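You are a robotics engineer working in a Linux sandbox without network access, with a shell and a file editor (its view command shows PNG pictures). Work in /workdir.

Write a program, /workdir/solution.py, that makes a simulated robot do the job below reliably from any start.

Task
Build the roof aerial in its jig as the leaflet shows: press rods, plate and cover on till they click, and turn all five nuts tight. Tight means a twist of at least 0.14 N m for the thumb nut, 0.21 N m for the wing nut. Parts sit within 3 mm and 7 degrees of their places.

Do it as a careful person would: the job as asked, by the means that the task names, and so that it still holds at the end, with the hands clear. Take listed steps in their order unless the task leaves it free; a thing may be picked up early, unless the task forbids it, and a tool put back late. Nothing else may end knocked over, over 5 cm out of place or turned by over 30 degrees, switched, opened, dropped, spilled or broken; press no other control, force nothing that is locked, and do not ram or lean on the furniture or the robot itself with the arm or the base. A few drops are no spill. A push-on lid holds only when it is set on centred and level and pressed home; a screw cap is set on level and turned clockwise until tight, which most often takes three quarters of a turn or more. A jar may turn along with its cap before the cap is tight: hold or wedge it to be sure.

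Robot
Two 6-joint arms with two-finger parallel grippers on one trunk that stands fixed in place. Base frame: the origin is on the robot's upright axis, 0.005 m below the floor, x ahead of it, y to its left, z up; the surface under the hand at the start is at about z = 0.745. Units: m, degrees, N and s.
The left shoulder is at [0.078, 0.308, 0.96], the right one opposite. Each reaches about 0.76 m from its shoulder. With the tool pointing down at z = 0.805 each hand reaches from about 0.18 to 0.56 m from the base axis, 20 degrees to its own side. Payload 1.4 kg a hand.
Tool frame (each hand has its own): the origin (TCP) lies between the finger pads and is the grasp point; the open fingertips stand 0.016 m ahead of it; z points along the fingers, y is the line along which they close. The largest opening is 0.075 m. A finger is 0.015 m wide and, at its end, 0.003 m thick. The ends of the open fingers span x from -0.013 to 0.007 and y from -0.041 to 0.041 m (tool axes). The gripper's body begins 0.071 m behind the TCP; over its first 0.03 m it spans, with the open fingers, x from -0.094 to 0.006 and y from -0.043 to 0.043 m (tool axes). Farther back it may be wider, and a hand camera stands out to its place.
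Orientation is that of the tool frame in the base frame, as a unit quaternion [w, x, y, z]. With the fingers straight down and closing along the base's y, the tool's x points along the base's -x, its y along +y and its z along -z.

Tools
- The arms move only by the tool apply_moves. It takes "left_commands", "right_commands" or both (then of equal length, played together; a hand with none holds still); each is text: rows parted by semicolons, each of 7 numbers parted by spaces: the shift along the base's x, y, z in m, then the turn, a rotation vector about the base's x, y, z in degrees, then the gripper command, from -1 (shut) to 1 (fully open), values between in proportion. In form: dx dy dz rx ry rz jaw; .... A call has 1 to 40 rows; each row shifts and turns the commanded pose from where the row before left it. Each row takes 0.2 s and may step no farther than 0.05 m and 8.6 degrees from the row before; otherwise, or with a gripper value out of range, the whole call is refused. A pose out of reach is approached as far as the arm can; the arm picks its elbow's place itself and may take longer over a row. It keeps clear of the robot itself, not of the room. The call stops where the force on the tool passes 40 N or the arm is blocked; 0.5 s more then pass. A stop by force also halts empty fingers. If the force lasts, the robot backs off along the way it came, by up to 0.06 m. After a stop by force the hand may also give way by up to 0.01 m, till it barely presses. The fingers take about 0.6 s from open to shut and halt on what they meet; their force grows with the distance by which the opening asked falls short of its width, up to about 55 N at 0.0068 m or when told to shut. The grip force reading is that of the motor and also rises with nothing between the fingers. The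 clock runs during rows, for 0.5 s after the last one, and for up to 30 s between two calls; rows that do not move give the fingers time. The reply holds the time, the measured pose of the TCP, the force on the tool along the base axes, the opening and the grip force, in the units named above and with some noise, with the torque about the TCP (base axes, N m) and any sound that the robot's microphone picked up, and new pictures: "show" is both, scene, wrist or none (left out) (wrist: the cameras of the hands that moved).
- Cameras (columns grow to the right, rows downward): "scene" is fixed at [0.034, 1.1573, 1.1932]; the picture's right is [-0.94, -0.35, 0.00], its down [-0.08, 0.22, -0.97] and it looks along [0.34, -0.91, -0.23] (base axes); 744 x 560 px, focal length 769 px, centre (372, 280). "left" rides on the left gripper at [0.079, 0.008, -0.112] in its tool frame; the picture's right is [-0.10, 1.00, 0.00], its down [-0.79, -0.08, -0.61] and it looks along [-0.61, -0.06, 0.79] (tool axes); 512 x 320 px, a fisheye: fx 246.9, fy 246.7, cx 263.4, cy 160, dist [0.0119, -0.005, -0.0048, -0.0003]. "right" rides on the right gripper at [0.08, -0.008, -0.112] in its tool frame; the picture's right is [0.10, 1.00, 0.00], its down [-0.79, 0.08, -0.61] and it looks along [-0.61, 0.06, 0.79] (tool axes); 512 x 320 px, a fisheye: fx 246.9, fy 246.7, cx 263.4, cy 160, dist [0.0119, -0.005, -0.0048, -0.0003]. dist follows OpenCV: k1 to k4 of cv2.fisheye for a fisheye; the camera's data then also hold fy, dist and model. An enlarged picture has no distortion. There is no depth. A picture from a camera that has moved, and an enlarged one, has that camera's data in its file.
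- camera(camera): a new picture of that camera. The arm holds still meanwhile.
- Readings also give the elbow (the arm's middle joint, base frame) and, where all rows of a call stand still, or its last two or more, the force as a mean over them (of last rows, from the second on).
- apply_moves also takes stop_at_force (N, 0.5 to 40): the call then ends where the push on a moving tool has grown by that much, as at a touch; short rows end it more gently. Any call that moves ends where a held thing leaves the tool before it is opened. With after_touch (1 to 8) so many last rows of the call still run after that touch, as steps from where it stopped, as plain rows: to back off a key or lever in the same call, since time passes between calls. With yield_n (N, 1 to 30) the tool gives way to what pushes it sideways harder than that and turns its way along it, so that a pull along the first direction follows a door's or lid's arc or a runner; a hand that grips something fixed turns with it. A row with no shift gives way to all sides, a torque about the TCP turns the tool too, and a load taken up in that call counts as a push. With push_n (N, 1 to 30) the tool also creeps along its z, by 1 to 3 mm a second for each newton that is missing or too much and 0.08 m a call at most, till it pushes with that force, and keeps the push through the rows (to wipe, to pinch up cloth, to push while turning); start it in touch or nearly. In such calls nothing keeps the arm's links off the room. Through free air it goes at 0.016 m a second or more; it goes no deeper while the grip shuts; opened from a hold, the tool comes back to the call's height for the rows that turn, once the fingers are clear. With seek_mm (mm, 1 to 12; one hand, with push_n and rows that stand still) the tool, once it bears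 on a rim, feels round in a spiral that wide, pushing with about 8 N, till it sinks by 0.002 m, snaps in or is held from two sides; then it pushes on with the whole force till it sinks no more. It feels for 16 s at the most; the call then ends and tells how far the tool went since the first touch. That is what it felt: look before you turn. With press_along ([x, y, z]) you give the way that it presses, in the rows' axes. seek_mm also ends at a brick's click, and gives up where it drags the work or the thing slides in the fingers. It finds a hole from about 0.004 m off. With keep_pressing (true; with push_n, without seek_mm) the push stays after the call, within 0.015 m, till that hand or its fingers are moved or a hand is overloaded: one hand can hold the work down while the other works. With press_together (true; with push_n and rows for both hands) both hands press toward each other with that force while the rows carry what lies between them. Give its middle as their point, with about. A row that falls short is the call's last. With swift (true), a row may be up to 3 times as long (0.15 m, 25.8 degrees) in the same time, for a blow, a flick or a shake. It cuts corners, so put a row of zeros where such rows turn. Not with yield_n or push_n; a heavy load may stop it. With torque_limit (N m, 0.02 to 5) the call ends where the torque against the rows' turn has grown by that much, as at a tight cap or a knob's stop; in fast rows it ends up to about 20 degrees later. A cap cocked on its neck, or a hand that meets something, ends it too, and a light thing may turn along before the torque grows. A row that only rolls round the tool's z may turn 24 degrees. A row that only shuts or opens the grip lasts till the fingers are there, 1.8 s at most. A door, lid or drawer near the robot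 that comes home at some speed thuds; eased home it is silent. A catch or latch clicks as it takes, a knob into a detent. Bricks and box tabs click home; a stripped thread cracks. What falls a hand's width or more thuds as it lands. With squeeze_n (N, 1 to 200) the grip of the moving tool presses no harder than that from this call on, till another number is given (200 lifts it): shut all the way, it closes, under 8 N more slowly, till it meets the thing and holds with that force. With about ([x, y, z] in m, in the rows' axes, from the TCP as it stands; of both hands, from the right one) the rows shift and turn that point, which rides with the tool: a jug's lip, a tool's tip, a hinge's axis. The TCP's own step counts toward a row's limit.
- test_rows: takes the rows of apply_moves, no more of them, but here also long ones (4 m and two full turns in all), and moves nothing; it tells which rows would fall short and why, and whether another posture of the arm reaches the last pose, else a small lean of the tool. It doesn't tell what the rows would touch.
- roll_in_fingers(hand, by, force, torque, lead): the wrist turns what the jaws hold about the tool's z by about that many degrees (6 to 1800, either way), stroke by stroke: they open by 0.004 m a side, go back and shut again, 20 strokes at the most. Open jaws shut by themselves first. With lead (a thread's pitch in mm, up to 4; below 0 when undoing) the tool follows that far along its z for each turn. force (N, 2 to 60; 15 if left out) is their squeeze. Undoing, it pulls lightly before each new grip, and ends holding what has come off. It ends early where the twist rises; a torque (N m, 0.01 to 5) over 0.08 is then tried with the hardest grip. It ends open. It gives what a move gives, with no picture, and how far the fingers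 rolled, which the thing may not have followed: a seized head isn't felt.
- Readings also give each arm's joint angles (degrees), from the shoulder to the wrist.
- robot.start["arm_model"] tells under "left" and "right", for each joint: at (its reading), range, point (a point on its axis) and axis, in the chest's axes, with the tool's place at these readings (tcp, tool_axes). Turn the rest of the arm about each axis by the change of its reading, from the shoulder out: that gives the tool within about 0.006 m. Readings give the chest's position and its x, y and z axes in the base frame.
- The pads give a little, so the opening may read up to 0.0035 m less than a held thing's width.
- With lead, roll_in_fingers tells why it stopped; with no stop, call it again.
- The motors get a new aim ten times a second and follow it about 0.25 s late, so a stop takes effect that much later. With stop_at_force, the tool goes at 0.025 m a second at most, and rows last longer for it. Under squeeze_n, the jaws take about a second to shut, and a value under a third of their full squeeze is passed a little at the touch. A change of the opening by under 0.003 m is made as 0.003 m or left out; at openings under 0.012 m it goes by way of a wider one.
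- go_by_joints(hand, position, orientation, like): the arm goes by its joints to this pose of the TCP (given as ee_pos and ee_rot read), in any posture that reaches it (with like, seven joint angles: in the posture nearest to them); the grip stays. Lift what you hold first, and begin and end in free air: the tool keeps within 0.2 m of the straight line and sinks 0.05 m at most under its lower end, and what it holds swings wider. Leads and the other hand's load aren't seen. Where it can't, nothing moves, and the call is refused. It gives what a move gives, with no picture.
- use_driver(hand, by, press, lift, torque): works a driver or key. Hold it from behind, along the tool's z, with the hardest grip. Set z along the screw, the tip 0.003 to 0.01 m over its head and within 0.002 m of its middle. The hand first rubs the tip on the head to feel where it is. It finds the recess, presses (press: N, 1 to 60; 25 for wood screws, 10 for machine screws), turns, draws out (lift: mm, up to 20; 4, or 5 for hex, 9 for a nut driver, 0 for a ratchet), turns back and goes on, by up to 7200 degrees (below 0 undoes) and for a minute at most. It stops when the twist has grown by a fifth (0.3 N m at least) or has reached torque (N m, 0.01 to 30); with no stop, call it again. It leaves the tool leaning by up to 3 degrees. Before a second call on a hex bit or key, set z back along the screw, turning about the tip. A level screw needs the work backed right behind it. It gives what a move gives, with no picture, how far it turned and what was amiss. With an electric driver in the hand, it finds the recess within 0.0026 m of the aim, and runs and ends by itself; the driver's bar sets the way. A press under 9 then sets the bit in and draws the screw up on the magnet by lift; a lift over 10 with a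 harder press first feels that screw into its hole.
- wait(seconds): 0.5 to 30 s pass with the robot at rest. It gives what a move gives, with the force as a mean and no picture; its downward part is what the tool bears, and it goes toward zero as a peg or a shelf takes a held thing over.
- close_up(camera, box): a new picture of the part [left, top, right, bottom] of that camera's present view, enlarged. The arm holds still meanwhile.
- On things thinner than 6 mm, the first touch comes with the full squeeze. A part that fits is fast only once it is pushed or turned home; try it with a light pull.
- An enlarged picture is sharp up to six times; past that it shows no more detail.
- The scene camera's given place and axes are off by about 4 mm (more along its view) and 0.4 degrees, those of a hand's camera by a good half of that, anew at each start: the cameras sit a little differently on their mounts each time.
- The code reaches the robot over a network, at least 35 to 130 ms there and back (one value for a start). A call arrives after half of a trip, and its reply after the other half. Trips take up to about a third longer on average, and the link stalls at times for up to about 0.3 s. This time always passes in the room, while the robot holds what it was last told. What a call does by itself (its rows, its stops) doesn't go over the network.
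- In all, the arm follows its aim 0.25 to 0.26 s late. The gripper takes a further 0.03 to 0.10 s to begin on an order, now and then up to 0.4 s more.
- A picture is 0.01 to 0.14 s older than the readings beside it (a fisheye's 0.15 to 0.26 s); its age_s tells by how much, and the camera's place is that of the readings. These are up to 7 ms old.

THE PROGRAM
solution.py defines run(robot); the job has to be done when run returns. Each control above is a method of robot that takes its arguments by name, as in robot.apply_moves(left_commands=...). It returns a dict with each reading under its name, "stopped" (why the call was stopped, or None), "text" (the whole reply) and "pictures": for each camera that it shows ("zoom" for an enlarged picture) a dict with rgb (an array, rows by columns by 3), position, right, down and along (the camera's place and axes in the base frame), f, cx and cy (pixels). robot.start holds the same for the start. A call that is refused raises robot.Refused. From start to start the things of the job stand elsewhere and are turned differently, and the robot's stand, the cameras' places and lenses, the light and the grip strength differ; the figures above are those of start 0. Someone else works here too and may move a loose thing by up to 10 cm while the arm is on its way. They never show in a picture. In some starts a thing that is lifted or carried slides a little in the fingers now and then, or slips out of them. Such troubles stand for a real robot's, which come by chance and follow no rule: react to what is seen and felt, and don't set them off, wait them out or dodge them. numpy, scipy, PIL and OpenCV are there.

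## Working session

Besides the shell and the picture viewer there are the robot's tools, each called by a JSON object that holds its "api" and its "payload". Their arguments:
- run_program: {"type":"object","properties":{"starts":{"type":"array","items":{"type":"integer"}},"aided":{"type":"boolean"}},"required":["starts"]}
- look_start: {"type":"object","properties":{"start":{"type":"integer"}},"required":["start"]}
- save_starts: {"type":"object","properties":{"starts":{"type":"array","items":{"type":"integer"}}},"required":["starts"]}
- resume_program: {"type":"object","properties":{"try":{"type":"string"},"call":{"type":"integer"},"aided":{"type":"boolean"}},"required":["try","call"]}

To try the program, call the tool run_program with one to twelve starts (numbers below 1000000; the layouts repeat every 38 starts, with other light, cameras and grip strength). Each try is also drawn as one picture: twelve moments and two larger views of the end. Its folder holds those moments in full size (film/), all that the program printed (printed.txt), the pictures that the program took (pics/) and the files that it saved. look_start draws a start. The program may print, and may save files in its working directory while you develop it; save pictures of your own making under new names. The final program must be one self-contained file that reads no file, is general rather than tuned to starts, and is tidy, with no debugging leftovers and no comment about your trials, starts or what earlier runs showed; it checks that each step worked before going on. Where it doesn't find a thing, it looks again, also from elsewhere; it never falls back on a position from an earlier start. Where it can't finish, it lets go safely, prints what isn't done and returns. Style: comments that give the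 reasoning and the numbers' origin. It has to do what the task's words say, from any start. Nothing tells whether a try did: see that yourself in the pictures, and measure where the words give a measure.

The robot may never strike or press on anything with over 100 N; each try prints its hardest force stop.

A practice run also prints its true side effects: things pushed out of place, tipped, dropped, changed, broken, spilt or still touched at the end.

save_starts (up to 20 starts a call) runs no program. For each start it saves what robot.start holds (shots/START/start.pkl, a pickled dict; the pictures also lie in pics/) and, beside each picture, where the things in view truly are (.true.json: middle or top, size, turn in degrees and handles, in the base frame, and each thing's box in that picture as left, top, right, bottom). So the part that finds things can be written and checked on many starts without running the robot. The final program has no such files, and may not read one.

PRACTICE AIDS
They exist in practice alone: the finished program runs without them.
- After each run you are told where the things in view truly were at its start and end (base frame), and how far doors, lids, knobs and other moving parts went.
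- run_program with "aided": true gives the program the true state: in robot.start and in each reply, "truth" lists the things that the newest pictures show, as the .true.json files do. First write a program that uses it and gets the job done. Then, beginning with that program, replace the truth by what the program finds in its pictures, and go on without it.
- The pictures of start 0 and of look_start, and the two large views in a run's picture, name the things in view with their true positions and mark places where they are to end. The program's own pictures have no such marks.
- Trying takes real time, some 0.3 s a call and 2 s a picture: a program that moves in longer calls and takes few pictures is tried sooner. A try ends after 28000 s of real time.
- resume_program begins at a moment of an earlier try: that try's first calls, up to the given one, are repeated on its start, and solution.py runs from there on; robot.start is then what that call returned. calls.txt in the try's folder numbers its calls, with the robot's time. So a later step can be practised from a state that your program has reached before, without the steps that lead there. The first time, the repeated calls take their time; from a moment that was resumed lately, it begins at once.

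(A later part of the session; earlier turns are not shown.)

```bash
cd /workdir/dev && cat src/20_shape.py src/25_parts.py src/55_kinds.py
```

```text
# ----------------------------------------------------------------------------
# Shapes: unions of convex solids, whose edges are looked for in the pictures.
# ----------------------------------------------------------------------------

class Solid:
    """The convex hull of some points.

    bevel is the radius by which its edges are rounded off. weight tells how far
    its edges are trusted in a picture: bare metal mirrors the mat at its rim.
    """

    def __init__(self, points, bevel=0.0, weight=1.0):
        self.points = np.array(points, float)
        self.bevel, self.weight = bevel, weight
        self.hull = ConvexHull(self.points)
        self.planes = np.unique(self.hull.equations.round(5), axis=0)

    def edges(self):
        """Yields (one end, other end, one face's normal, other face's normal)."""
        hull = self.hull
        for i, neighbours in enumerate(hull.neighbors):
            for k, j in enumerate(neighbours):
                n0, n1 = hull.equations[[i, j], :3]
                if i < j and n0 @ n1 < 0.9999:
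                    a, b = self.points[np.delete(hull.simplices[i], k)]
                    yield a, b, n0, n1

    def surface(self, spacing):
        """Points strewn over the faces."""
        random = np.random.default_rng(0)
        faces = self.points[self.hull.simplices]
        areas = norm(np.cross(faces[:, 1] - faces[:, 0], faces[:, 2] - faces[:, 0]), axis=1) / 2
        faces = random.choice(faces, int(areas.sum() / spacing ** 2) + 1, p=areas / areas.sum())
        return np.einsum("nk,nkp->np", random.dirichlet(np.ones(3), len(faces)), faces)


def thinned(points, spacing):
    return points[np.unique((points / spacing).round(), axis=0, return_index=True)[1]]


def box(x, y, z, **look):
    """Each side is given as (from, to), or as a half width about zero."""
    spans = [(-s, s) if np.isscalar(s) else s for s in (x, y, z)]
    return Solid(list(itertools.product(*spans)), **look)


def circle(axis, count):
    u = unit(np.cross(axis, X if abs(axis[0]) < 0.9 else Y))
    a = np.arange(count)[:, None] * 2 * np.pi / count
    return np.cos(a) * u + np.sin(a) * np.cross(axis, u)


def tube(a, b, radius, end_radius=None, **look):
    a, b = np.array(a, float), np.array(b, float)
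    rim = circle(unit(b - a), 28 if radius > 8 else 16)
    return Solid(np.r_[a + rim * radius, b + rim * (end_radius or radius)], **look)


def hole(centre, radius, chamfer=0.0, axis=Z, weight=2.0):
    """Edge samples of a hole's mouth, in the row format of Shape.samples."""
    rows = []
    for out in circle(axis, 20):
        slope = unit(axis - out)
        rims = [(radius + chamfer, 0, axis, slope)]
        if chamfer:
            rims.append((radius, chamfer, slope, slope))
        for r, depth, n0, n1 in rims:
            p = centre + out * r
            rows.append([*(p - axis * depth), *np.cross(axis, out), *n0, *n1,
                         *(p + axis * 0.3), 0, weight * r * np.pi / 10 / len(rims), HOLE])
    return rows


CREASE, ROUND, HOLE = range(3)


class Shape:
    """Solids and holes, with points sampled along their edges.

    A sample's row: point, tangent, the two faces' normals, the point from which
    the line of sight is tested, bevel, weight (mm of trusted edge), kind.
    """

    def __init__(self, solids, holes=(), spacing=1.5):
        self.solids = solids
        faces = max(len(s.planes) for s in solids)
        self.planes = np.array([np.resize(s.planes, (faces, 4)) for s in solids])
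        self.boxes = np.array([[s.points.min(0), s.points.max(0)] for s in solids])
        self.corners = np.concatenate([s.points for s in solids])
        self.middle = (self.corners.min(0) + self.corners.max(0)) / 2
        self.radius = norm(self.corners - self.middle, axis=1).max()
        rows = []
        for solid in solids:
            for a, b, n0, n1 in solid.edges():
                length = norm(b - a)
                count = max(1, round(length / spacing / max(1, length / 30) ** 0.4))
                for t in (np.arange(count) + 0.5) / count:
                    p = a + (b - a) * t
                    rows.append([*p, *(b - a) / length, *n0, *n1, *p, solid.bevel,
                                 solid.weight * min(length / count, spacing * 1.5),
                                 ROUND if n0 @ n1 > 0.9 else CREASE])
        rows = np.array(rows)
        self.cloud = thinned(np.concatenate([rows[:, :3], *(s.surface(spacing) for s in solids)]), 2 * spacing)
        # Where two solids meet flush there is no edge to be seen.
        p, n0, n1 = rows[:, :3], rows[:, 6:9], rows[:, 9:12]
        covered = (self.distance(p + 0.2 * (n0 - n1)) < 0) | (self.distance(p - 0.2 * (n0 - n1)) < 0)
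        rows = rows[(~covered | (rows[:, 17] == ROUND)) & (rows[:, 16] > 0)]
        self.samples = np.vstack([rows, *holes])

    def distance(self, points):
        """How far each point is outside (a lower bound); negative inside."""
        heights = self.planes[:, :, :3] @ points.T + self.planes[:, :, 3:]
        return heights.max(1).min(0)

    def hides(self, points, eye, margin=-0.1, count=None):
        """Which points' lines of sight pass through the (first count) solids, grown by margin."""
        sight = eye - points + 1e-9
        hidden = np.zeros(len(points), bool)
        for planes, (low, high) in zip(self.planes[:count], self.boxes):
            a, b = (low - margin - points) / sight, (high + margin - points) / sight
            near = np.minimum(a, b).max(1).clip(0) < np.maximum(a, b).min(1).clip(None, 1)
            near = np.flatnonzero(near & ~hidden)
            if len(near):
                rate = sight[near] @ planes[:, :3].T + 1e-12
                t = (margin - planes[:, 3] - points[near] @ planes[:, :3].T) / rate
                hidden[near] = (np.where(rate < 0, t, 0).max(1).clip(0)
                                < np.where(rate > 0, t, 1).min(1).clip(None, 1))
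        return hidden

    def outline(self, eye):
        """The edge samples seen from eye: points, tangents and weights."""
        s = self.samples
        sight = unit(eye - s[:, :3])
        f0, f1 = (sight * s[:, 6:9]).sum(1), (sight * s[:, 9:12]).sum(1)
        rim = (f0 > 0) != (f1 > 0)
        keep = np.flatnonzero(rim | (f0 > 0) & (s[:, 17] != ROUND))
        keep = keep[~self.hides(s[keep, 12:15], eye)]
        s, sight, rim = s[keep], sight[keep], rim[keep]
        # A rounded edge shows inside the sharp corner: where the line of sight
        # grazes it on the rim, and along its middle elsewhere.
        both = s[:, 6:9] + s[:, 9:12]
        across = unit(np.cross(s[:, 3:6], sight))
        across *= np.sign((across * both).sum(1, keepdims=True))
        inward = both / (1 + (s[:, 6:9] * s[:, 9:12]).sum(1, keepdims=True))
        points = s[:, :3] + s[:, 15:16] * (np.where(rim[:, None], across, unit(both)) - inward)
        return points, s[:, 3:6], s[:, 16] * np.where(rim | (s[:, 17] == HOLE), 1, 0.6)

# ----------------------------------------------------------------------------
# The kit. Sizes are measured from close pictures of the parts. A part's origin
# is the middle of its underside. The world's axes are the jig's: x across the
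# boom and away from the robot, y along it to the left, z up from the mat.
# ----------------------------------------------------------------------------

SIDES = (-1, 1)
BOOM_TOP = 46
ROD_HOLES = [279.6 - 38 * k for k in range(7)]
PLATE_HOLE = -4.1
SHORT_STUD = -142.1
LONG_STUDS = (-194.1, -262.1)
MAT = np.array([175, 468])  # the mat reaches at least this far from the jig's middle
TEAL = np.array([0.48, 0.04])  # its chroma in white light
OFF_MAT = 0.25  # half the way from that to grey

# The leaflet's steps. seat is the part's place, entry how far above that it first
# meets a stud or the boom, and finish what makes it fast.
Step = namedtuple("Step", "kind seat entry finish")


def step(kind, x, y, height, yaw, entry, finish=None):
    return Step(kind, shift(x, y, BOOM_TOP + height) @ turn(Z * yaw), entry, finish)


STEPS = [
    *(step(size + " rod", 0, y, -12, 90, 12, "press")
      for size, y in zip(["short"] * 2 + ["medium"] * 3 + ["long"] * 2, ROD_HOLES)),
    step("plate", 0, PLATE_HOLE, -12, 90, 12, "press"),
    step("dipole", 0, PLATE_HOLE - 23.5, 5, -90, 17),
    step("balun", 0, PLATE_HOLE, 8, 90, 14),
    *(step("thumb nut", x, PLATE_HOLE, 11, 0, 11, "screw") for x in (21, -21)),
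    step("cover", 0, PLATE_HOLE, 5, 90, 22, "press"),
    step("reflector", 0, SHORT_STUD + 22.2, -11.5, -90, 19),
    step("washer", 0, SHORT_STUD, 4, 0, 15),
    step("wing nut", 0, SHORT_STUD, 8, 0, 11, "screw"),
    step("saddle", 0, np.mean(LONG_STUDS), 0, 90, 28),
    step("strap", 0, np.mean(LONG_STUDS), 14, 90, 14),
    *(step("wing nut", 0, y, 17, 0, 11, "screw") for y in LONG_STUDS),
]


def stud(x, y, bottom, top, radius):
    return [tube((x, y, bottom), (x, y, top - 1), radius, weight=0.5),
            tube((x, y, top - 1), (x, y, top), radius, radius - 0.8, weight=0.7)]


def jig_shape():
    top = BOOM_TOP
    solids = [box(9, (-277.7, 288.6), (top - 1, top)), box(9, (-277.7, 288.6), (28, top - 1), weight=0.15),
              box(9, (-57.2, -43.2), (top, top + 5), bevel=0.5),
              *stud(0, SHORT_STUD, top, top + 19, 3)]
    for y in LONG_STUDS:
        solids += stud(0, y, top, top + 28, 3)
    for cap in ((-281.7, -277.7), (288.6, 292.6)):
        solids.append(box(9, cap, (28, top + 0.3), bevel=0.5))
    # The boom has half a millimetre of play in the wooden stops and cradles.
    for stop in ((-293, -282), (293.3, 304.3)):
        solids.append(box(16, stop, (0, 40), bevel=0.3, weight=0.3))
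    for y in (222.4, -142.2):
        solids.append(box(9.5, (y - 7, y + 7), (0, 28), weight=0.3))
        solids += [box((9.5 * s, 24 * s), (y - 7, y + 7), (0, 42), bevel=0.3, weight=0.3) for s in SIDES]
    return Shape(solids, [hole((0, y, top), 3) for y in ROD_HOLES + [PLATE_HOLE]], spacing=2)


def rod_shape(half):
    solids = [box(8, 13.8, (12, 26), bevel=1), tube((0, 0, 6), (0, 0, 12), 2.5, weight=0.3),
              tube((0, 8 - half, 19.5), (0, half - 8, 19.5), 4, weight=0.15)]
    for s in SIDES:
        solids += [box(8, (9.3 * s, 13.8 * s), (0, 12), bevel=0.5),
                   tube((0, (half - 7.7) * s, 19.5), (0, half * s, 19.5), 4.2, bevel=0.5)]
    return Shape(solids)


def plate_shape():
    solids = [box(25, 46, (12, 17), bevel=0.7)]
    for s in SIDES:
        solids += [box((18.8 * s, 21.2 * s), 42, (17, 22.4), bevel=0.7, weight=0.4),
                   box(20, (9.3 * s, 13.8 * s), (0, 12), weight=0),
                   *stud(0, 21 * s, 17, 34, 2.5)]
    return Shape(solids)


def dipole_shape():
    solids = [tube((23, -103, 6.5), (23, 103, 6.5), 3.5, weight=0.2)]
    for s in SIDES:
        bend = [(23.2 * np.cos(a), (103 + 23.2 * np.sin(a)) * s, 6.5) for a in np.linspace(0, np.pi, 7)]
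        path = bend + [(-23.5, 38 * s, 6.5)]
        solids += [tube(a, b, 3.5, weight=0.2) for a, b in zip(path, path[1:])]
        solids.append(box((-31.7, -15.3), (12 * s, 40 * s), (0, 3)))
    return Shape(solids, [hole((-23.5, 21 * s, 3), 3) for s in SIDES])


def balun_shape():
    return Shape([box(12, 31, (0, 3)), box(8, 5.7, (3, 14), bevel=2, weight=0.3)],
                 [hole((0, 21 * s, 3), 3) for s in SIDES])


def thumb_nut_shape():
    return Shape([tube((0, 0, 7), (0, 0, 16), 11.2, bevel=0.7), tube((0, 0, 0), (0, 0, 7), 7.4)],
                 [hole((0, 0, 16), 2.5)], spacing=1)


def cover_shape():
    return Shape([box(25, 46, (0, 30), bevel=0.7)])


def reflector_shape():
    solids = [box((-34.3, 35.8), 13.9, (11.5, 15.3)), box((-28.3, -16.3), 8.5, (15.3, 111.5), bevel=0.7)]
    solids += [box((-34.3, -4.1), (9.3 * s, 13.9 * s), (0, 11.5), weight=0.3) for s in SIDES]
    solids += [tube((-22.4, -135, z), (-22.4, 135, z), 2.5, weight=0.3) for z in (36.4, 70.5, 104.6)]
    return Shape(solids, [hole((22.2, 0, 15.3), 3.6)])


def washer_shape():
    return Shape([tube((0, 0, 0), (0, 0, 4), 11.6)], [hole((0, 0, 4), 3.3)], spacing=1)


def wing_nut_shape():
    wing = [(5, 0.7), (16.3, 9.3), (16.3, 19), (11, 19), (5, 8.3)]
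    solids = [Solid([(x * s, y, z) for x, z in wing for y in (-1.5, 1.5)]) for s in SIDES]
    return Shape(solids + [tube((0, 0, 0), (0, 0, 9.3), 6.7)],
                 [hole((0, 0, 9.3), 3.1, weight=1), hole((0, 0, 0), 3.1, axis=-Z, weight=1)], spacing=1)


def mirrored_profile(points):
    return [Solid([(x * s, y, z) for x, z in points for y in (-12, 12)]) for s in SIDES]


def saddle_shape():
    return Shape(mirrored_profile([(0, 0), (0, 3.5), (14, 13.7), (46, 13.7), (46, 0)]),
                 [hole((34 * s, 0, 13.7), 3.5) for s in SIDES])


def strap_shape():
    return Shape(mirrored_profile([(0, 14.5), (0, 17.5), (15.2, 3), (15.2, 0)])
                 + mirrored_profile([(15.2, 0), (15.2, 3), (46, 3), (46, 0)]),
                 [hole((34 * s, 0, 3), 3.5) for s in SIDES])


# ----------------------------------------------------------------------------
# The kinds of part: how each can lie, and how it can be gripped
# ----------------------------------------------------------------------------

# The parts' colours, as their chroma less the mat's.
RED, YELLOW, BLUE, GREY = (-1.25, -0.05), (-0.5, -0.7), (-0.12, 0.45), None


def has_colour(tint, colour):
    return (unit(tint) @ unit(np.array(colour)) > 0.9) & (norm(tint, axis=-1) > 0.55 * norm(colour))


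Grip = namedtuple("Grip", "T width cost fits")


def pinches(centre, across, depths, width, rolls=(0,), pitches=range(-180, 180, 10), cost=0.0, fits=35):
    """Grips that close along across, the fingertips some depth beyond centre.

    They are pitched about the closing line and rolled out of it. Those within
    fits degrees of upright may also put the part in its place.
    """
    centre, across = np.array(centre, float), unit(np.array(across, float))
    side = unit(np.cross(Z, across)) if abs(across[2]) < 0.999 else Y
    for s, depth, roll, pitch in itertools.product(SIDES, depths, rolls, pitches):
        T = shift(*centre) @ rotation_of([s * side, s * across, np.cross(side, across)])
        T = T @ turn(Y * pitch) @ turn(X * roll) @ shift(0, 0, depth - FINGERTIP)
        awkward = cost + abs(roll) / 30 + 0.3 * depths.index(depth)
        yield Grip(T, width, awkward, angle(T[:3, 2], -Z) < fits)


def by_corner(grip):
    """The grip shifted so that a leaning blade bears near its lowest corner."""
    return grip._replace(T=grip.T @ shift(np.clip(15 * grip.T[2, 0], -5, 3.5)))


class Kind:
    """rests are the turns from upright in which it can lie; order is its symmetry about z.

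    Set down leaning about topple by up to that vector's length, it still comes to stand.
    """

    def __init__(self, name, shape, colour, order, grips, rests=(), topple=None, propped=False, twists=()):
        self.name, self.shape, self.colour, self.order, self.propped = name, shape, colour, order, propped
        self.is_rod, self.is_round = name.endswith("rod"), name.endswith(("nut", "washer"))
        self.rests = [self.grounded(turn(r)) for r in [0 * Z, *rests]]
        # Those that look different, each with its symmetry about the vertical.
        self.postures = [(rest, order if abs(rest[2, 2]) > 0.99 else 1)
                         for rest in {rest[2, 2].round(2): rest for rest in self.rests}.values()]
        self.leanings = [] if topple is None else [self.grounded(turn(topple * s)) for s in SIDES]
        if propped and shape.boxes[:, 1, 2].max() < 20:
            # On their blocks these can be gripped below their undersides; they then fall the last bit.
            self.leanings.append(shift(0, 0, 6))
        self.grips = [g for g in map(self.closed, itertools.chain(*grips)) if g]
        self.twists = list(itertools.chain(*twists))

    def grounded(self, T):
        return shift(0, 0, -at(T, self.shape.corners)[:, 2].min()) @ T

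    def closed(self, grip):
        """The grip centred on what lies between the blades, unless more than was meant does."""
        points = at(inv(grip.T), self.shape.cloud)
        between = points[FINGER.distance(points * [1, 0, 1] + Y) < 0, 1]
        between = between[abs(between) < grip.width / 2 + 16]
        if len(between) and abs(np.ptp(between) - grip.width) < 3.5 and PALM.distance(points).min() > 5:
            return grip._replace(T=grip.T @ shift(0, (between.min() + between.max()) / 2, 0),
                                 width=np.ptp(between))

    def holding(self, T):
        """The grip that the fingers get by closing at T, if friction keeps the part in it."""
        points = at(inv(T), np.r_[self.shape.cloud, self.shape.corners])
        outside = FINGER.solids[0].planes
        outside = outside[abs(outside[:, 1]) < 0.01]
        outside = (points @ outside[:, :3].T + outside[:, 3]).max(1)
        # It has to come to the same if the blades are off by a millimetre or two.
        sure, maybe = points[outside < -2], points[outside < 1]
        if len(sure) < 2 or not 6 < np.ptp(sure[:, 1]) < WIDEST - 12 or np.ptp(maybe[:, 1]) > np.ptp(sure[:, 1]) + 1.2:
            return None
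        low, high = sure[:, 1].min(), sure[:, 1].max()
        one, other = sure[sure[:, 1] < low + 0.5, ::2], sure[sure[:, 1] > high - 0.5, ::2]
        skew = norm(one[:, None] - other, axis=2).min() / (high - low)
        T = T @ shift(0, (low + high) / 2, 0)
        # The pads' friction is about 0.4; half of it is counted on.
        if skew < 0.2 and PALM.distance(at(inv(T), self.shape.cloud)).min() > 5:
            return Grip(T, high - low, 1.5 + 10 * skew + norm(at(T, Z * 10) - self.shape.middle) / 30, False)

    def nearest(self, T, other):
        """Of the poses that look the same as T, the one turned most like another."""
        yaw = bearing((inv(T) @ other)[:3, 0])
        return T @ turn(Z * (yaw - wrap(yaw, 360 / self.order)))


def level(degrees):
    return np.array([np.cos(degrees * RAD), np.sin(degrees * RAD), 0])


def rod_kind(name, half, colour):
    grips = [pinches((0, 0, 20), X, (5.5, 4), 16),
             pinches((0, 0, 6), Y, (3.5, 1.5), 27.6, cost=0.2, fits=0)]
    for y, a in itertools.product((-26, 26, 17 - half, half - 17), range(0, 360, 10)):
        grips.append(pinches((0, y, 19.5), level(a)[[0, 2, 1]], (4.5,), 8, cost=abs(y) / 100, fits=0,
                             pitches=np.arange(-45, 46, 15) + 180 * (a >= 180)))
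    return Kind(name, rod_shape(half), colour, 2, grips, [Y * 90, Y * -90, Y * 180], Y * 12)


def make_kinds():
    rolls = (0, -8, 8, -16, 16, -24, 24)
    leans = (-40, -30, -20, -15, -10, -5, 0, 5, 15, 30)
    kinds = [
        rod_kind("short rod", 60, RED), rod_kind("medium rod", 68, YELLOW), rod_kind("long rod", 76, BLUE),
        Kind("plate", plate_shape(), GREY, 2, [pinches((0, 0, 17), X, (4, 2), 50)]),
        Kind("dipole", dipole_shape(), GREY, 1,
             [pinches((x, y * s, 6.5), X, (6,), width) for s in SIDES for x, y, width in ((23, 24, 7), (0, 56, 53.5))],
             propped=True),
        Kind("balun", balun_shape(), GREY, 2,
             [pinches((0, 0, 9), X, (4.5,), 16), pinches((0, 0, 9), Y, (4.5, 2), 11.4)], propped=True),
        Kind("thumb nut", thumb_nut_shape(), YELLOW, 360,
             [pinches((0, 0, 11.5), level(a), (3,), 22.4) for a in range(0, 180, 30)],
             twists=[map(by_corner, pinches((0, 0, 12), X, (0,), 22.4, pitches=leans))]),
        Kind("cover", cover_shape(), GREY, 2, [pinches((0, 0, 20), X, (8,), 50, rolls[:5])]),
        Kind("reflector", reflector_shape(), GREY, 1,
             [pinches((-22.3, 0, 95), X, (10,), 12), pinches((4, 0, 13.4), Y, (4,), 27.8)], propped=True),
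        Kind("washer", washer_shape(), GREY, 360,
             [pinches((0, 0, 2), level(a), (3, 1.2), 23.2) for a in range(0, 180, 30)], propped=True),
        Kind("wing nut", wing_nut_shape(), GREY, 2,
             [pinches((0, 0, 14), X, (4, 2), 32.6), pinches((0, 0, 6), Y, (3.5,), 13.4)],
             [X * 88, X * -88], X * 20,
             twists=[pinches((0, 0, 14), X, (3,), 32.6, pitches=leans),
                     pinches((0, 0, 7), Y, (3,), 13.4, pitches=leans, cost=0.3)]),
        Kind("saddle", saddle_shape(), GREY, 2,
             [pinches((x, 0, 8), Y, (5, 2), 24, rolls) for x in (-16, 16)]),
        Kind("strap", strap_shape(), YELLOW, 2,
             [pinches((x, 0, z), Y, (7, 5), 24, rolls) for x, z in ((0, 12), (-18, 2), (18, 2))],
             propped=True),
    ]
    return {kind.name: kind for kind in kinds}
```

```bash
cd /workdir/dev && cat src/30_view.py src/60_sight.py src/65_bench.py
```

```text
# ----------------------------------------------------------------------------
# Pictures
# ----------------------------------------------------------------------------

class Lens:
    """Between points in a camera's axes and pixels (their centres at whole numbers)."""

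    def __init__(self, picture):
        self.f = np.array([picture["f"], picture.get("fy", picture["f"])])
        self.centre = np.array([picture["cx"], picture["cy"]]) - 0.5
        self.size = np.array(picture["rgb"].shape[1::-1])
        self.fisheye = np.r_[picture["dist"][::-1], 1] if picture.get("model") == "fisheye" else None

    def pixels(self, points):
        if self.fisheye is None:
            return points[..., :2] / points[..., 2:].clip(1e-3) * self.f + self.centre
        theta = np.arctan2(norm(points[..., :2], axis=-1, keepdims=True), points[..., 2:])
        return unit(points[..., :2]) * theta * np.polyval(self.fisheye, theta ** 2) * self.f + self.centre

    def rays(self, pixels):
        flat = (pixels - self.centre) / self.f
        if self.fisheye is None:
            return unit(np.concatenate([flat, np.ones_like(flat[..., :1])], -1))
        theta = bent = norm(flat, axis=-1, keepdims=True)
        for _ in range(4):
            theta = bent / np.polyval(self.fisheye, theta ** 2)
        return np.concatenate([unit(flat) * np.sin(theta), np.cos(theta)], -1)

    def shows(self, points, border=3):
        uv = self.pixels(points)
        # The fisheye's picture ends in a black rim about 60 degrees off its axis.
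        ahead = unit(points)[..., 2] > np.cos(57 * RAD)
        return ahead & (uv > border).all(-1) & (uv < self.size - 1 - border).all(-1)


def sample(image, uv):
    """The image's values at pixel positions (a two-dimensional array of them)."""
    return cv2.remap(image, uv.astype(np.float32), None, cv2.INTER_LINEAR,
                     borderMode=cv2.BORDER_REPLICATE)


class Picture(Lens):
    """A picture with its colour gradients."""

    DIRECTIONS = 12

    def __init__(self, picture):
        super().__init__(picture)
        self.rgb = np.asarray(picture["rgb"], np.float32)
        # On a log scale an edge is as strong in the shade as in the light.
        self.log = np.log(self.rgb + 25)
        self.dx, self.dy, self.grain = self.gradients(cv2.GaussianBlur(self.log, (0, 0), 0.9))
        self.edge_maps = {}
        # Green over red and blue over green, as logs: a colour cast only shifts them.
        self.chroma = np.diff(np.log(cv2.GaussianBlur(self.rgb, (0, 0), 1) + 6))

    @staticmethod
    def gradients(image):
        dx = cv2.Scharr(image, -1, 1, 0, scale=1 / 32)
        dy = cv2.Scharr(image, -1, 0, 1, scale=1 / 32)
        return dx, dy, max(float(np.median(norm(dx[::3, ::3], axis=2))), 0.004)

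    @staticmethod
    def edginess(across, along, grain):
        """From 0 to 1: how clearly squared gradients show an edge of one direction."""
        return across / (across + (5 * grain) ** 2) * (across / (across + along + 1e-12)) ** 3

    def edges_near(self, uv, normals, reach):
        """The clearest edges across each sample: their offsets (px) and clearness."""
        steps = np.arange(-reach, reach + 1)
        tangents = normals[:, ::-1] * [-1, 1]
        line = uv[:, None] + steps[:, None] * normals[:, None]
        dx, dy = (sum(sample(g, line + k * tangents[:, None]) for k in (-1.5, 0, 1.5)) / 3
                  for g in (self.dx, self.dy))
        nx, ny = normals.T[:, :, None, None]
        across, along = ((dx * nx + dy * ny) ** 2).sum(2), ((dy * nx - dx * ny) ** 2).sum(2)
        size = np.sqrt(across)
        before, here, after = size[:, :-2], size[:, 1:-1], size[:, 2:]
        clear = self.edginess(across, along, self.grain)[:, 1:-1] * ((here >= before) & (here > after))
        offsets = steps[1:-1] + (0.5 * (after - before) / (2 * here - before - after).clip(1e-9)).clip(-1, 1)
        best = np.argsort(-clear, 1)[:, :6]
        return np.take_along_axis(offsets, best, 1), np.take_along_axis(clear, best, 1)

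    def edge_map(self, step):
        """Per direction, how near an edge each block of step x step pixels is."""
        if step not in self.edge_maps:
            fine = max(1, step // 2)
            small = cv2.resize(self.log, None, fx=1 / fine, fy=1 / fine, interpolation=cv2.INTER_AREA)
            dx, dy, grain = self.gradients(cv2.GaussianBlur(small, (0, 0), 0.7))
            xx, xy, yy = (dx * dx).sum(2), (dx * dy).sum(2), (dy * dy).sum(2)
            maps = []
            for a in np.arange(self.DIRECTIONS) * np.pi / self.DIRECTIONS:
                c, s = float(np.cos(a)), float(np.sin(a))
                across = c * c * xx + 2 * c * s * xy + s * s * yy
                m = cv2.dilate(self.edginess(across, xx + yy - across, 1.5 * grain), np.ones((3, 3)))
                m = cv2.resize(m, None, fx=fine / step, fy=fine / step, interpolation=cv2.INTER_AREA)
                # Taking off part of the local mean keeps clutter from matching everything.
                maps.append(m - 0.5 * cv2.blur(m, (11, 11)))
            self.edge_maps[step] = np.array(maps)
        return self.edge_maps[step]

    def shift_scores(self, uv, normals, weights, step, reach):
        """How well the samples meet edges when shifted by up to reach blocks."""
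        maps = np.pad(self.edge_map(step), ((0, 0), (2 * reach + 2,) * 2, (2 * reach + 2,) * 2))
        windows = np.lib.stride_tricks.sliding_window_view(maps, (2 * reach + 1,) * 2, (1, 2))
        direction = np.round(np.arctan2(normals[:, 1], normals[:, 0]) / np.pi * self.DIRECTIONS)
        cell = (np.floor((uv + 0.5) / step) + reach + 2).astype(int)
        cell = cell.clip(0, np.array(windows.shape[2:0:-1]) - 1)
        picked = windows[direction.astype(int) % self.DIRECTIONS, cell[:, 1], cell[:, 0]]
        return np.tensordot(weights.astype(np.float32), picked, 1)

    def trace(self, T, points, tangents):
        """Edge samples of a shape at pose T (camera axes), as the picture shows them.

        Returns their pixels, their normals, and by how many pixels each moves along
        its normal when the shape is nudged in its own axes.
        """
        seen = at(T, points)
        uv = self.pixels(seen)
        slope = np.stack([self.pixels(seen + 0.01 * axis) - uv for axis in T[:3, :3].T], 1) * 100
        normals = unit(np.einsum("nk,nkp->np", tangents, slope))[:, ::-1] * [-1, 1]
        by_shift = np.einsum("np,nkp->nk", normals, slope)
        return uv, normals, np.c_[by_shift, np.cross(points, by_shift) * RAD]

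# ----------------------------------------------------------------------------
# Fitting a shape's edges to a picture
# ----------------------------------------------------------------------------

class Fit:
    """A shape's pose T in a camera's axes, moved till its edges meet the picture's.

    spread is the covariance of the first guess. in_sight tells which points (camera
    axes) nothing hides. score is the share of the visible edges that were found.
    """

    def __init__(self, picture, shape, T, spread, in_sight):
        self.picture, self.shape, self.in_sight = picture, shape, in_sight
        self.guess, self.T, self.spread = T, T, spread
        self.stiffness = np.linalg.inv(spread)
        self.score = self.length = 0.0

    def edges(self, border=3, rough=False):
        points, tangents, weights = self.shape.outline(inv(self.T)[:3, 3])
        keep = np.flatnonzero(self.picture.shows(at(self.T, points), border))
        if not rough:
            keep = keep[self.in_sight(at(self.T, points[keep]))]
        self.length, self.share = weights[keep].sum(), weights[keep].sum() / weights.sum()
        return points[keep], tangents[keep], weights[keep]

    def strain(self):
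        away = as_six(inv(self.guess) @ self.T)
        return away @ self.stiffness @ away

    def shifted(self, count=1, rough=False):
        """Copies slid to where the edges match best within the spread, the best first."""
        points, tangents, weights = self.edges(-20, rough)
        if self.length < 8:
            return []
        uv, normals, _ = self.picture.trace(self.T, points, tangents)
        middle = np.average(points, 0, weights)
        _, ways, slopes = self.picture.trace(self.T, np.array([middle] * 2), self.T[:2, :3])
        slope = np.linalg.solve(ways, slopes)
        scatter = slope @ self.spread @ slope.T
        far = min(3 * np.sqrt(np.linalg.eigvalsh(scatter)[1]) + 4, 200)
        size = np.sqrt(np.var(uv, 0).sum())
        step = 2 if size < 30 and far < 70 else 4 if size < 90 or far < 50 else 8
        reach = int(far / step) + 1
        scores = self.picture.shift_scores(uv, normals, weights / (self.length + 5), step, reach)
        moves = (np.indices(scores.shape)[::-1].transpose(1, 2, 0) - reach) * step
        scores = scores - 0.005 * ((moves @ np.linalg.inv(scatter + 4 * np.eye(2))) * moves).sum(2)
        peaks = np.argwhere(scores >= cv2.dilate(scores, np.ones((5, 5))))
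        copies = []
        for peak in sorted(map(tuple, peaks), key=lambda p: -scores[p])[:count]:
            other = copy.copy(self)
            other.T = self.T @ nudge(self.spread @ slope.T @ np.linalg.solve(scatter, moves[peak]))
            other.score, other.blur = scores[peak], step
            copies.append(other)
        return copies

    def refine(self):
        blur = 1.5 * self.blur
        while True:
            points, tangents, weights = self.edges()
            if self.length < 8:
                self.score = 0.0
                return self
            uv, normals, slopes = self.picture.trace(self.T, points, tangents)
            offsets, clear = self.picture.edges_near(uv, normals, int(3 * blur + 2))
            away, step = as_six(inv(self.guess) @ self.T), np.zeros(6)
            for _ in range(6):
                # Each sample is drawn to the edges near it, the more the clearer and nearer.
                misses = offsets - (slopes @ step)[:, None]
                pull = clear * np.exp(-0.5 * (misses / blur) ** 2)
                total = pull.sum(1) + 1e-9
                found = weights * total / (total + 0.15)
                # Errors along an edge go together, so 10 mm of it count as one reading.
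                trust = found / blur ** 2 / 10
                self.information = slopes.T @ (slopes * trust[:, None])
                self.pull = slopes.T @ (trust * (pull * misses).sum(1) / total)
                step += np.linalg.solve(self.information + self.stiffness,
                                        self.pull - self.stiffness @ (away + step))
            self.T = self.T @ nudge(step)
            self.score = found.sum() / (self.length + 5)
            if blur < 1.3:
                return self
            blur = max(blur * 0.6, 1.2)

    def best(self):
        """The best fit from several starts, also turned about the least known axis."""
        variances, axes = np.linalg.eigh(self.spread[3:, 3:])
        sigma = np.sqrt(variances[2])
        way = self.spread[:, 3:] @ axes[:, 2] / variances[2]
        # A step of turn moves the shape's rim by about ten pixels.
        radius = min(self.shape.radius * self.picture.f[0] / norm(self.T[:3, 3]), 300)
        step = 10 / radius / RAD
        count = min(round(2.5 * sigma / step), 6)
        starts = []
        for k in range(-count, count + 1):
            self.T = self.guess @ nudge(way * k * step)
            starts += self.shifted(2)
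        starts.sort(key=lambda fit: 0.004 * fit.strain() - fit.score)
        fits = [fit.refine() for fit in starts[:3]]
        return max(fits, key=lambda fit: fit.score - 0.004 * fit.strain(), default=self)

    def reading(self):
        """The pose by the picture alone, and its covariance."""
        noise = np.linalg.inv(self.information + np.diag(about(50, 50) ** -2.0))
        T = self.T @ nudge((noise @ self.pull).clip(-3, 3))
        # The models are true to 0.1 mm or so, which tells most on a small thing's distance.
        eye = inv(self.T)[:3, 3] - self.shape.middle
        depth = eye * 0.1 / min(self.shape.radius, 60)
        noise += covariance(about(0.1, 0.15 / min(self.shape.radius, 60) / RAD))
        noise[:3, :3] += np.outer(depth, depth)
        return T, noise


# ----------------------------------------------------------------------------
# The bench: what is where, measuring it, and moving about without touching it
# ----------------------------------------------------------------------------

# The leaflet on its stand behind the jig, the window sill above it, and the wall.
BACKDROP = Shape([Solid([(x, y, z) for x, z in ((192, 0), (316, 265), (400, 0)) for y in (-198, 228)]),
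                  box((330, 400), 600, (235, 290)), box((400, 450), 600, (0, 600))], spacing=50)
# The robot's platform and shoulders, in its base frame.
TRUNK = Shape([box((-200, 160), 440, (780, 860))]
              + [tube((60, 300 * s, 860), (60, 300 * s, 1020), 62) for s in SIDES], spacing=50)

# How a loose thing may differ from its last known pose, and a held one from its last hold.
STRAY = [3, 3, 0.2, 0.3, 0.3, 4]
SLIP = [2, 0.7, 2, 2, 5, 2]


class Thing:
    def __init__(self, kind, belief):
        self.kind, self.shape = kind, kind.shape
        self.place = Unknown(belief, np.eye(4), about(0, 0))  # in its holder's axes, or the world's
        self.holder = None
        self.known = self.handy = self.fitted = False

    def pose(self):
        return self.holder.pose() @ self.place.value if self.holder else self.place.value

    def middle(self):
        return at(self.pose(), self.shape.middle)

    def level_spread(self, spread):
        """A covariance for its pose, from deviations along and about the world's axes."""
        return covariance(spread, inv(self.pose()) @ shift(*self.middle()))


class Bench:
    def __init__(self, robot):
        self.robot = robot
        self.belief = Belief(12 + len(STEPS))
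        # The jig in the base frame: somewhere on the table ahead, within the arms' reach.
        self.stand = Unknown(self.belief, shift(430, 0, 750), [90, 110, 12, 0.1, 0.1, 12])
        self.heard = []
        self.arms = [Arm(robot, side, self.belief, self.stand, self.heard) for side in ("left", "right")]
        self.fisheye = Lens(robot.start["pictures"]["left"])
        self.kinds = make_kinds()
        self.jig = Thing(Kind("jig", jig_shape(), None, 1, []), self.belief)
        self.jig.known = self.jig.fitted = True
        self.parts = [Thing(self.kinds[step.kind], self.belief) for step in STEPS]
        self.rests = np.empty((0, 3))  # the blocks on which thin parts lay
        self.last_seen = None  # where a part went missing

    def standing(self, but=None):
        return [t for t in [self.jig, *self.parts] if t.known and not t.holder and t is not but]

    def cloud(self, but=None):
        return np.concatenate([at(t.pose(), t.shape.cloud) for t in self.standing(but)])

    # --- measuring

    def seen_by(self, arm, thing):
        """The thing's pose in the axes of the arm's camera."""
        camera = arm.mount.estimate() if thing.holder else arm.camera()
        return camera.inverse() @ thing.place.estimate()

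    def sight_test(self, arm, but=None, margin=0.3):
        """A function that tells which points, in the camera's axes, nothing hides."""
        camera = arm.pose() @ arm.mount.value
        others = [t for t in self.standing() + [arm.held] if t and t is not but]
        others = [(t.shape, inv(t.pose()) @ camera) for t in others]

        def in_sight(points):
            clear = ~arm.hides(points, 2.2 + margin / 2)
            rays = unit(points)
            for shape, T in others:
                near = norm(np.cross(rays, at(inv(T), shape.middle)), axis=1) < shape.radius + 2 * margin
                near = np.flatnonzero(near & clear)
                if len(near):
                    clear[near] = ~shape.hides(at(T, points[near] - rays[near]), T[:3, 3], margin)
            return clear

        return in_sight

    def close_up(self, arm, points, margin=8):
        """A picture that takes in these points of the world and a margin (mm) round them."""
        points = at(inv(arm.pose() @ arm.mount.value), points)
        uv = self.fisheye.pixels(points)
        size = np.ptp(uv, axis=0).max() + 2 * margin * self.fisheye.f[0] / norm(points, axis=1).mean()
        # A frame of 86 pixels is enlarged six times, past which it shows no more.
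        half = np.clip(size, 86, 230) // 2
        middle = np.clip((uv.min(0) + uv.max(0)) // 2, half, self.fisheye.size - half)
        return arm.snap([*(middle - half), *(middle + half)])

    def measure(self, arm, picture, thing, least=0.4):
        """Fits a thing to a picture and takes the result in; tells whether it was there."""
        def predict():
            return self.seen_by(arm, thing)

        if thing.holder:
            doubt = covariance(SLIP, inv(thing.place.value) @ shift(0, 0, 10))
        else:
            doubt = thing.level_spread(about(0.7, 0.1 if thing is self.jig else 0.7) if thing.fitted else STRAY)
        guess = predict()
        fit = Fit(picture, thing.shape, guess.T, self.belief.spread(guess) + doubt,
                  self.sight_test(arm, thing)).best()
        if fit.score >= least:
            T, noise = fit.reading()
            if thing is self.jig:
                # So slim a thing doesn't show how it is rolled about its length.
                noise = noise + covariance([0, 0, 0, 0, 5, 0], shift(0, 0, BOOM_TOP))
            surprise = self.belief.surprise(guess, T, noise)  #dev
            for share in (0.01, 0.1, 1):
                if self.belief.surprise(guess, T, noise) > 4.5:
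                    if thing is self.jig:
                        arm.slack.loosen(covariance(about(5, 1)) * share)
                    else:
                        thing.place.loosen(doubt * share)
            self.belief.update(predict, T, noise)
        DEV.fit(self, arm, thing, fit, guess, locals().get("surprise"))  #dev
        return fit.score >= least

    def look(self, arm, thing, margin=8):
        picture = self.close_up(arm, at(thing.pose(), thing.shape.corners), margin)
        return self.measure(arm, picture, thing)

    # --- keeping clear

    def reach_cost(self, arm, T):
        """For tool poses: near 0 in the middle of the joints' ranges, infinite at their ends."""
        q = arm.rough_angles(T)
        # The elbow keeps well bent: near straight, a millimetre moves it by degrees.
        room = np.minimum(q - LOWEST, HIGHEST - q) - [5, 5, 17, 2.5, 2.5, 2.5]
        return np.where(room.min(-1) > 0, 0.4 * np.exp(-abs(room) / 8).sum(-1), np.inf)

    def clearance(self, T, gap, cloud, floor=0.0):
        """How far the hand at pose T keeps from the points and the floor.

        Its pose is known to a degree or two, so less counts the farther from the fingertips.
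        """
        tip = Z * FINGERTIP
        hand = hand_points(gap)
        room = (at(T, hand)[:, 2] - floor - 0.03 * (FINGERTIP - hand[:, 2])).min()
        points = at(inv(T), cloud)
        points = points[(abs(points - [0, 0, -90]) < [130, 80, 130]).all(1)]
        for shape, p in ((FINGER, np.c_[points[:, 0], abs(points[:, 1]) - gap / 2, points[:, 2]]),
                         (PALM, points[points[:, 2] < -35])):
            if len(p):
                room = min(room, (shape.distance(p) - 0.03 * abs(p - tip)[:, 2]).min())
        return room

    def elbow_room(self, arm, T, q):
        """How far the arm keeps from the backdrop and its hand from the robot itself."""
        hand = at(T, hand_points(arm.gap))
        poses = [arm.stand() @ link for link in links(q)]
        motor = at(poses[3], [[-45, 0, 74]])
        upper = at(inv(poses[1]), hand)
        upper[:, 2] -= upper[:, 2].clip(0, 264)
        return min(BACKDROP.distance(hand).min() - 4, BACKDROP.distance(motor).min() - 55, motor[0, 2] - 50,
                   TRUNK.distance(at(self.stand.value, hand)).min() - 16, norm(upper, axis=1).min() - 55)

    def way_is_clear(self, arm, stops, cloud):
        """Whether the arm can swing through these joint angles; it may start and end close to things."""
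        ends = [at(arm.pose(q), PALM.corners[::4]) for q in (stops[0], stops[-1])]
        for a, b in zip(stops, stops[1:]):
            count = int(abs(b - a) @ [8, 8, 5, 4, 3, 2] / 25) + 2
            for t in np.arange(1, count + 1) / count:
                q = a + (b - a) * t
                T = arm.pose(q)
                gone = min(norm(at(T, PALM.corners[::4]) - end, axis=1).mean() for end in ends)
                need = min(22, 0.35 * gone - 3)
                if (self.clearance(T, arm.opening if not arm.held else arm.gap, cloud) < need
                        or self.elbow_room(arm, T, q) < need / 2 - 6):
                    return False
                if arm.held:
                    P, shape = T @ arm.held.place.value, arm.held.shape
                    near = cloud[norm(cloud - at(P, shape.middle), axis=1) < shape.radius + need]
                    if min(at(P, shape.corners)[:, 2].min(),
                           shape.distance(at(inv(P), near)).min(initial=99)) < need:
                        return False
        return True

    def travel(self, arm, T):
        """Takes the tool to a pose over everything that stands between."""
        for other in self.arms:
            if other is not arm:
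                self.park(other)
        self.swing(arm, arm.angles(T).clip(LOWEST, HIGHEST))

    def park(self, arm):
        if abs(arm.goal - arm.aside).max() > 5:
            self.swing(arm, arm.aside)

    def swing(self, arm, end):
        def raised(q, height):
            T = arm.pose(q)
            inward = (arm.stand() - T)[:3, 3] * [1, 1, 0]
            lift = Z + unit(inward) * np.clip((norm(inward) - 330) / 500, -0.3, 0.5)
            return arm.angles(shift(*lift * max(height - T[2, 3], 0)) @ T).clip(LOWEST + [3, 3, 17, 3, 3, 3],
                                                                                HIGHEST - 3)

        cloud = self.cloud()[::2]
        for _ in range(3):
            arm.regain()
            start = arm.goal
            ways = [[end]]
            for height in (100, 130, 160, 200, 250, 300):
                a, b = raised(start, height), raised(end, height)
                ways += [[raised((start + end) / 2, height), end], [a, b, end],
                         [a, raised((a + b) / 2, height + 20), b, end]]
            way = next((w for w in ways if self.way_is_clear(arm, [start, *w], cloud)), None)
            DEV.say("swing", arm.side, way and [w is way for w in ways].index(True))  #dev
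            if way is None:
                raise GiveUp("no clear way for the arm")
            if arm.swing(*[q for q, last in zip(way, [start, *way]) if abs(q - last).max() > 0.01]):
                return
        raise GiveUp("the arm is stopped on its way")


@functools.lru_cache(64)
def hand_points(gap):
    finger = FINGER.corners + Y * gap / 2
    return np.concatenate([finger, finger * [1, -1, 1], PALM.corners])
```

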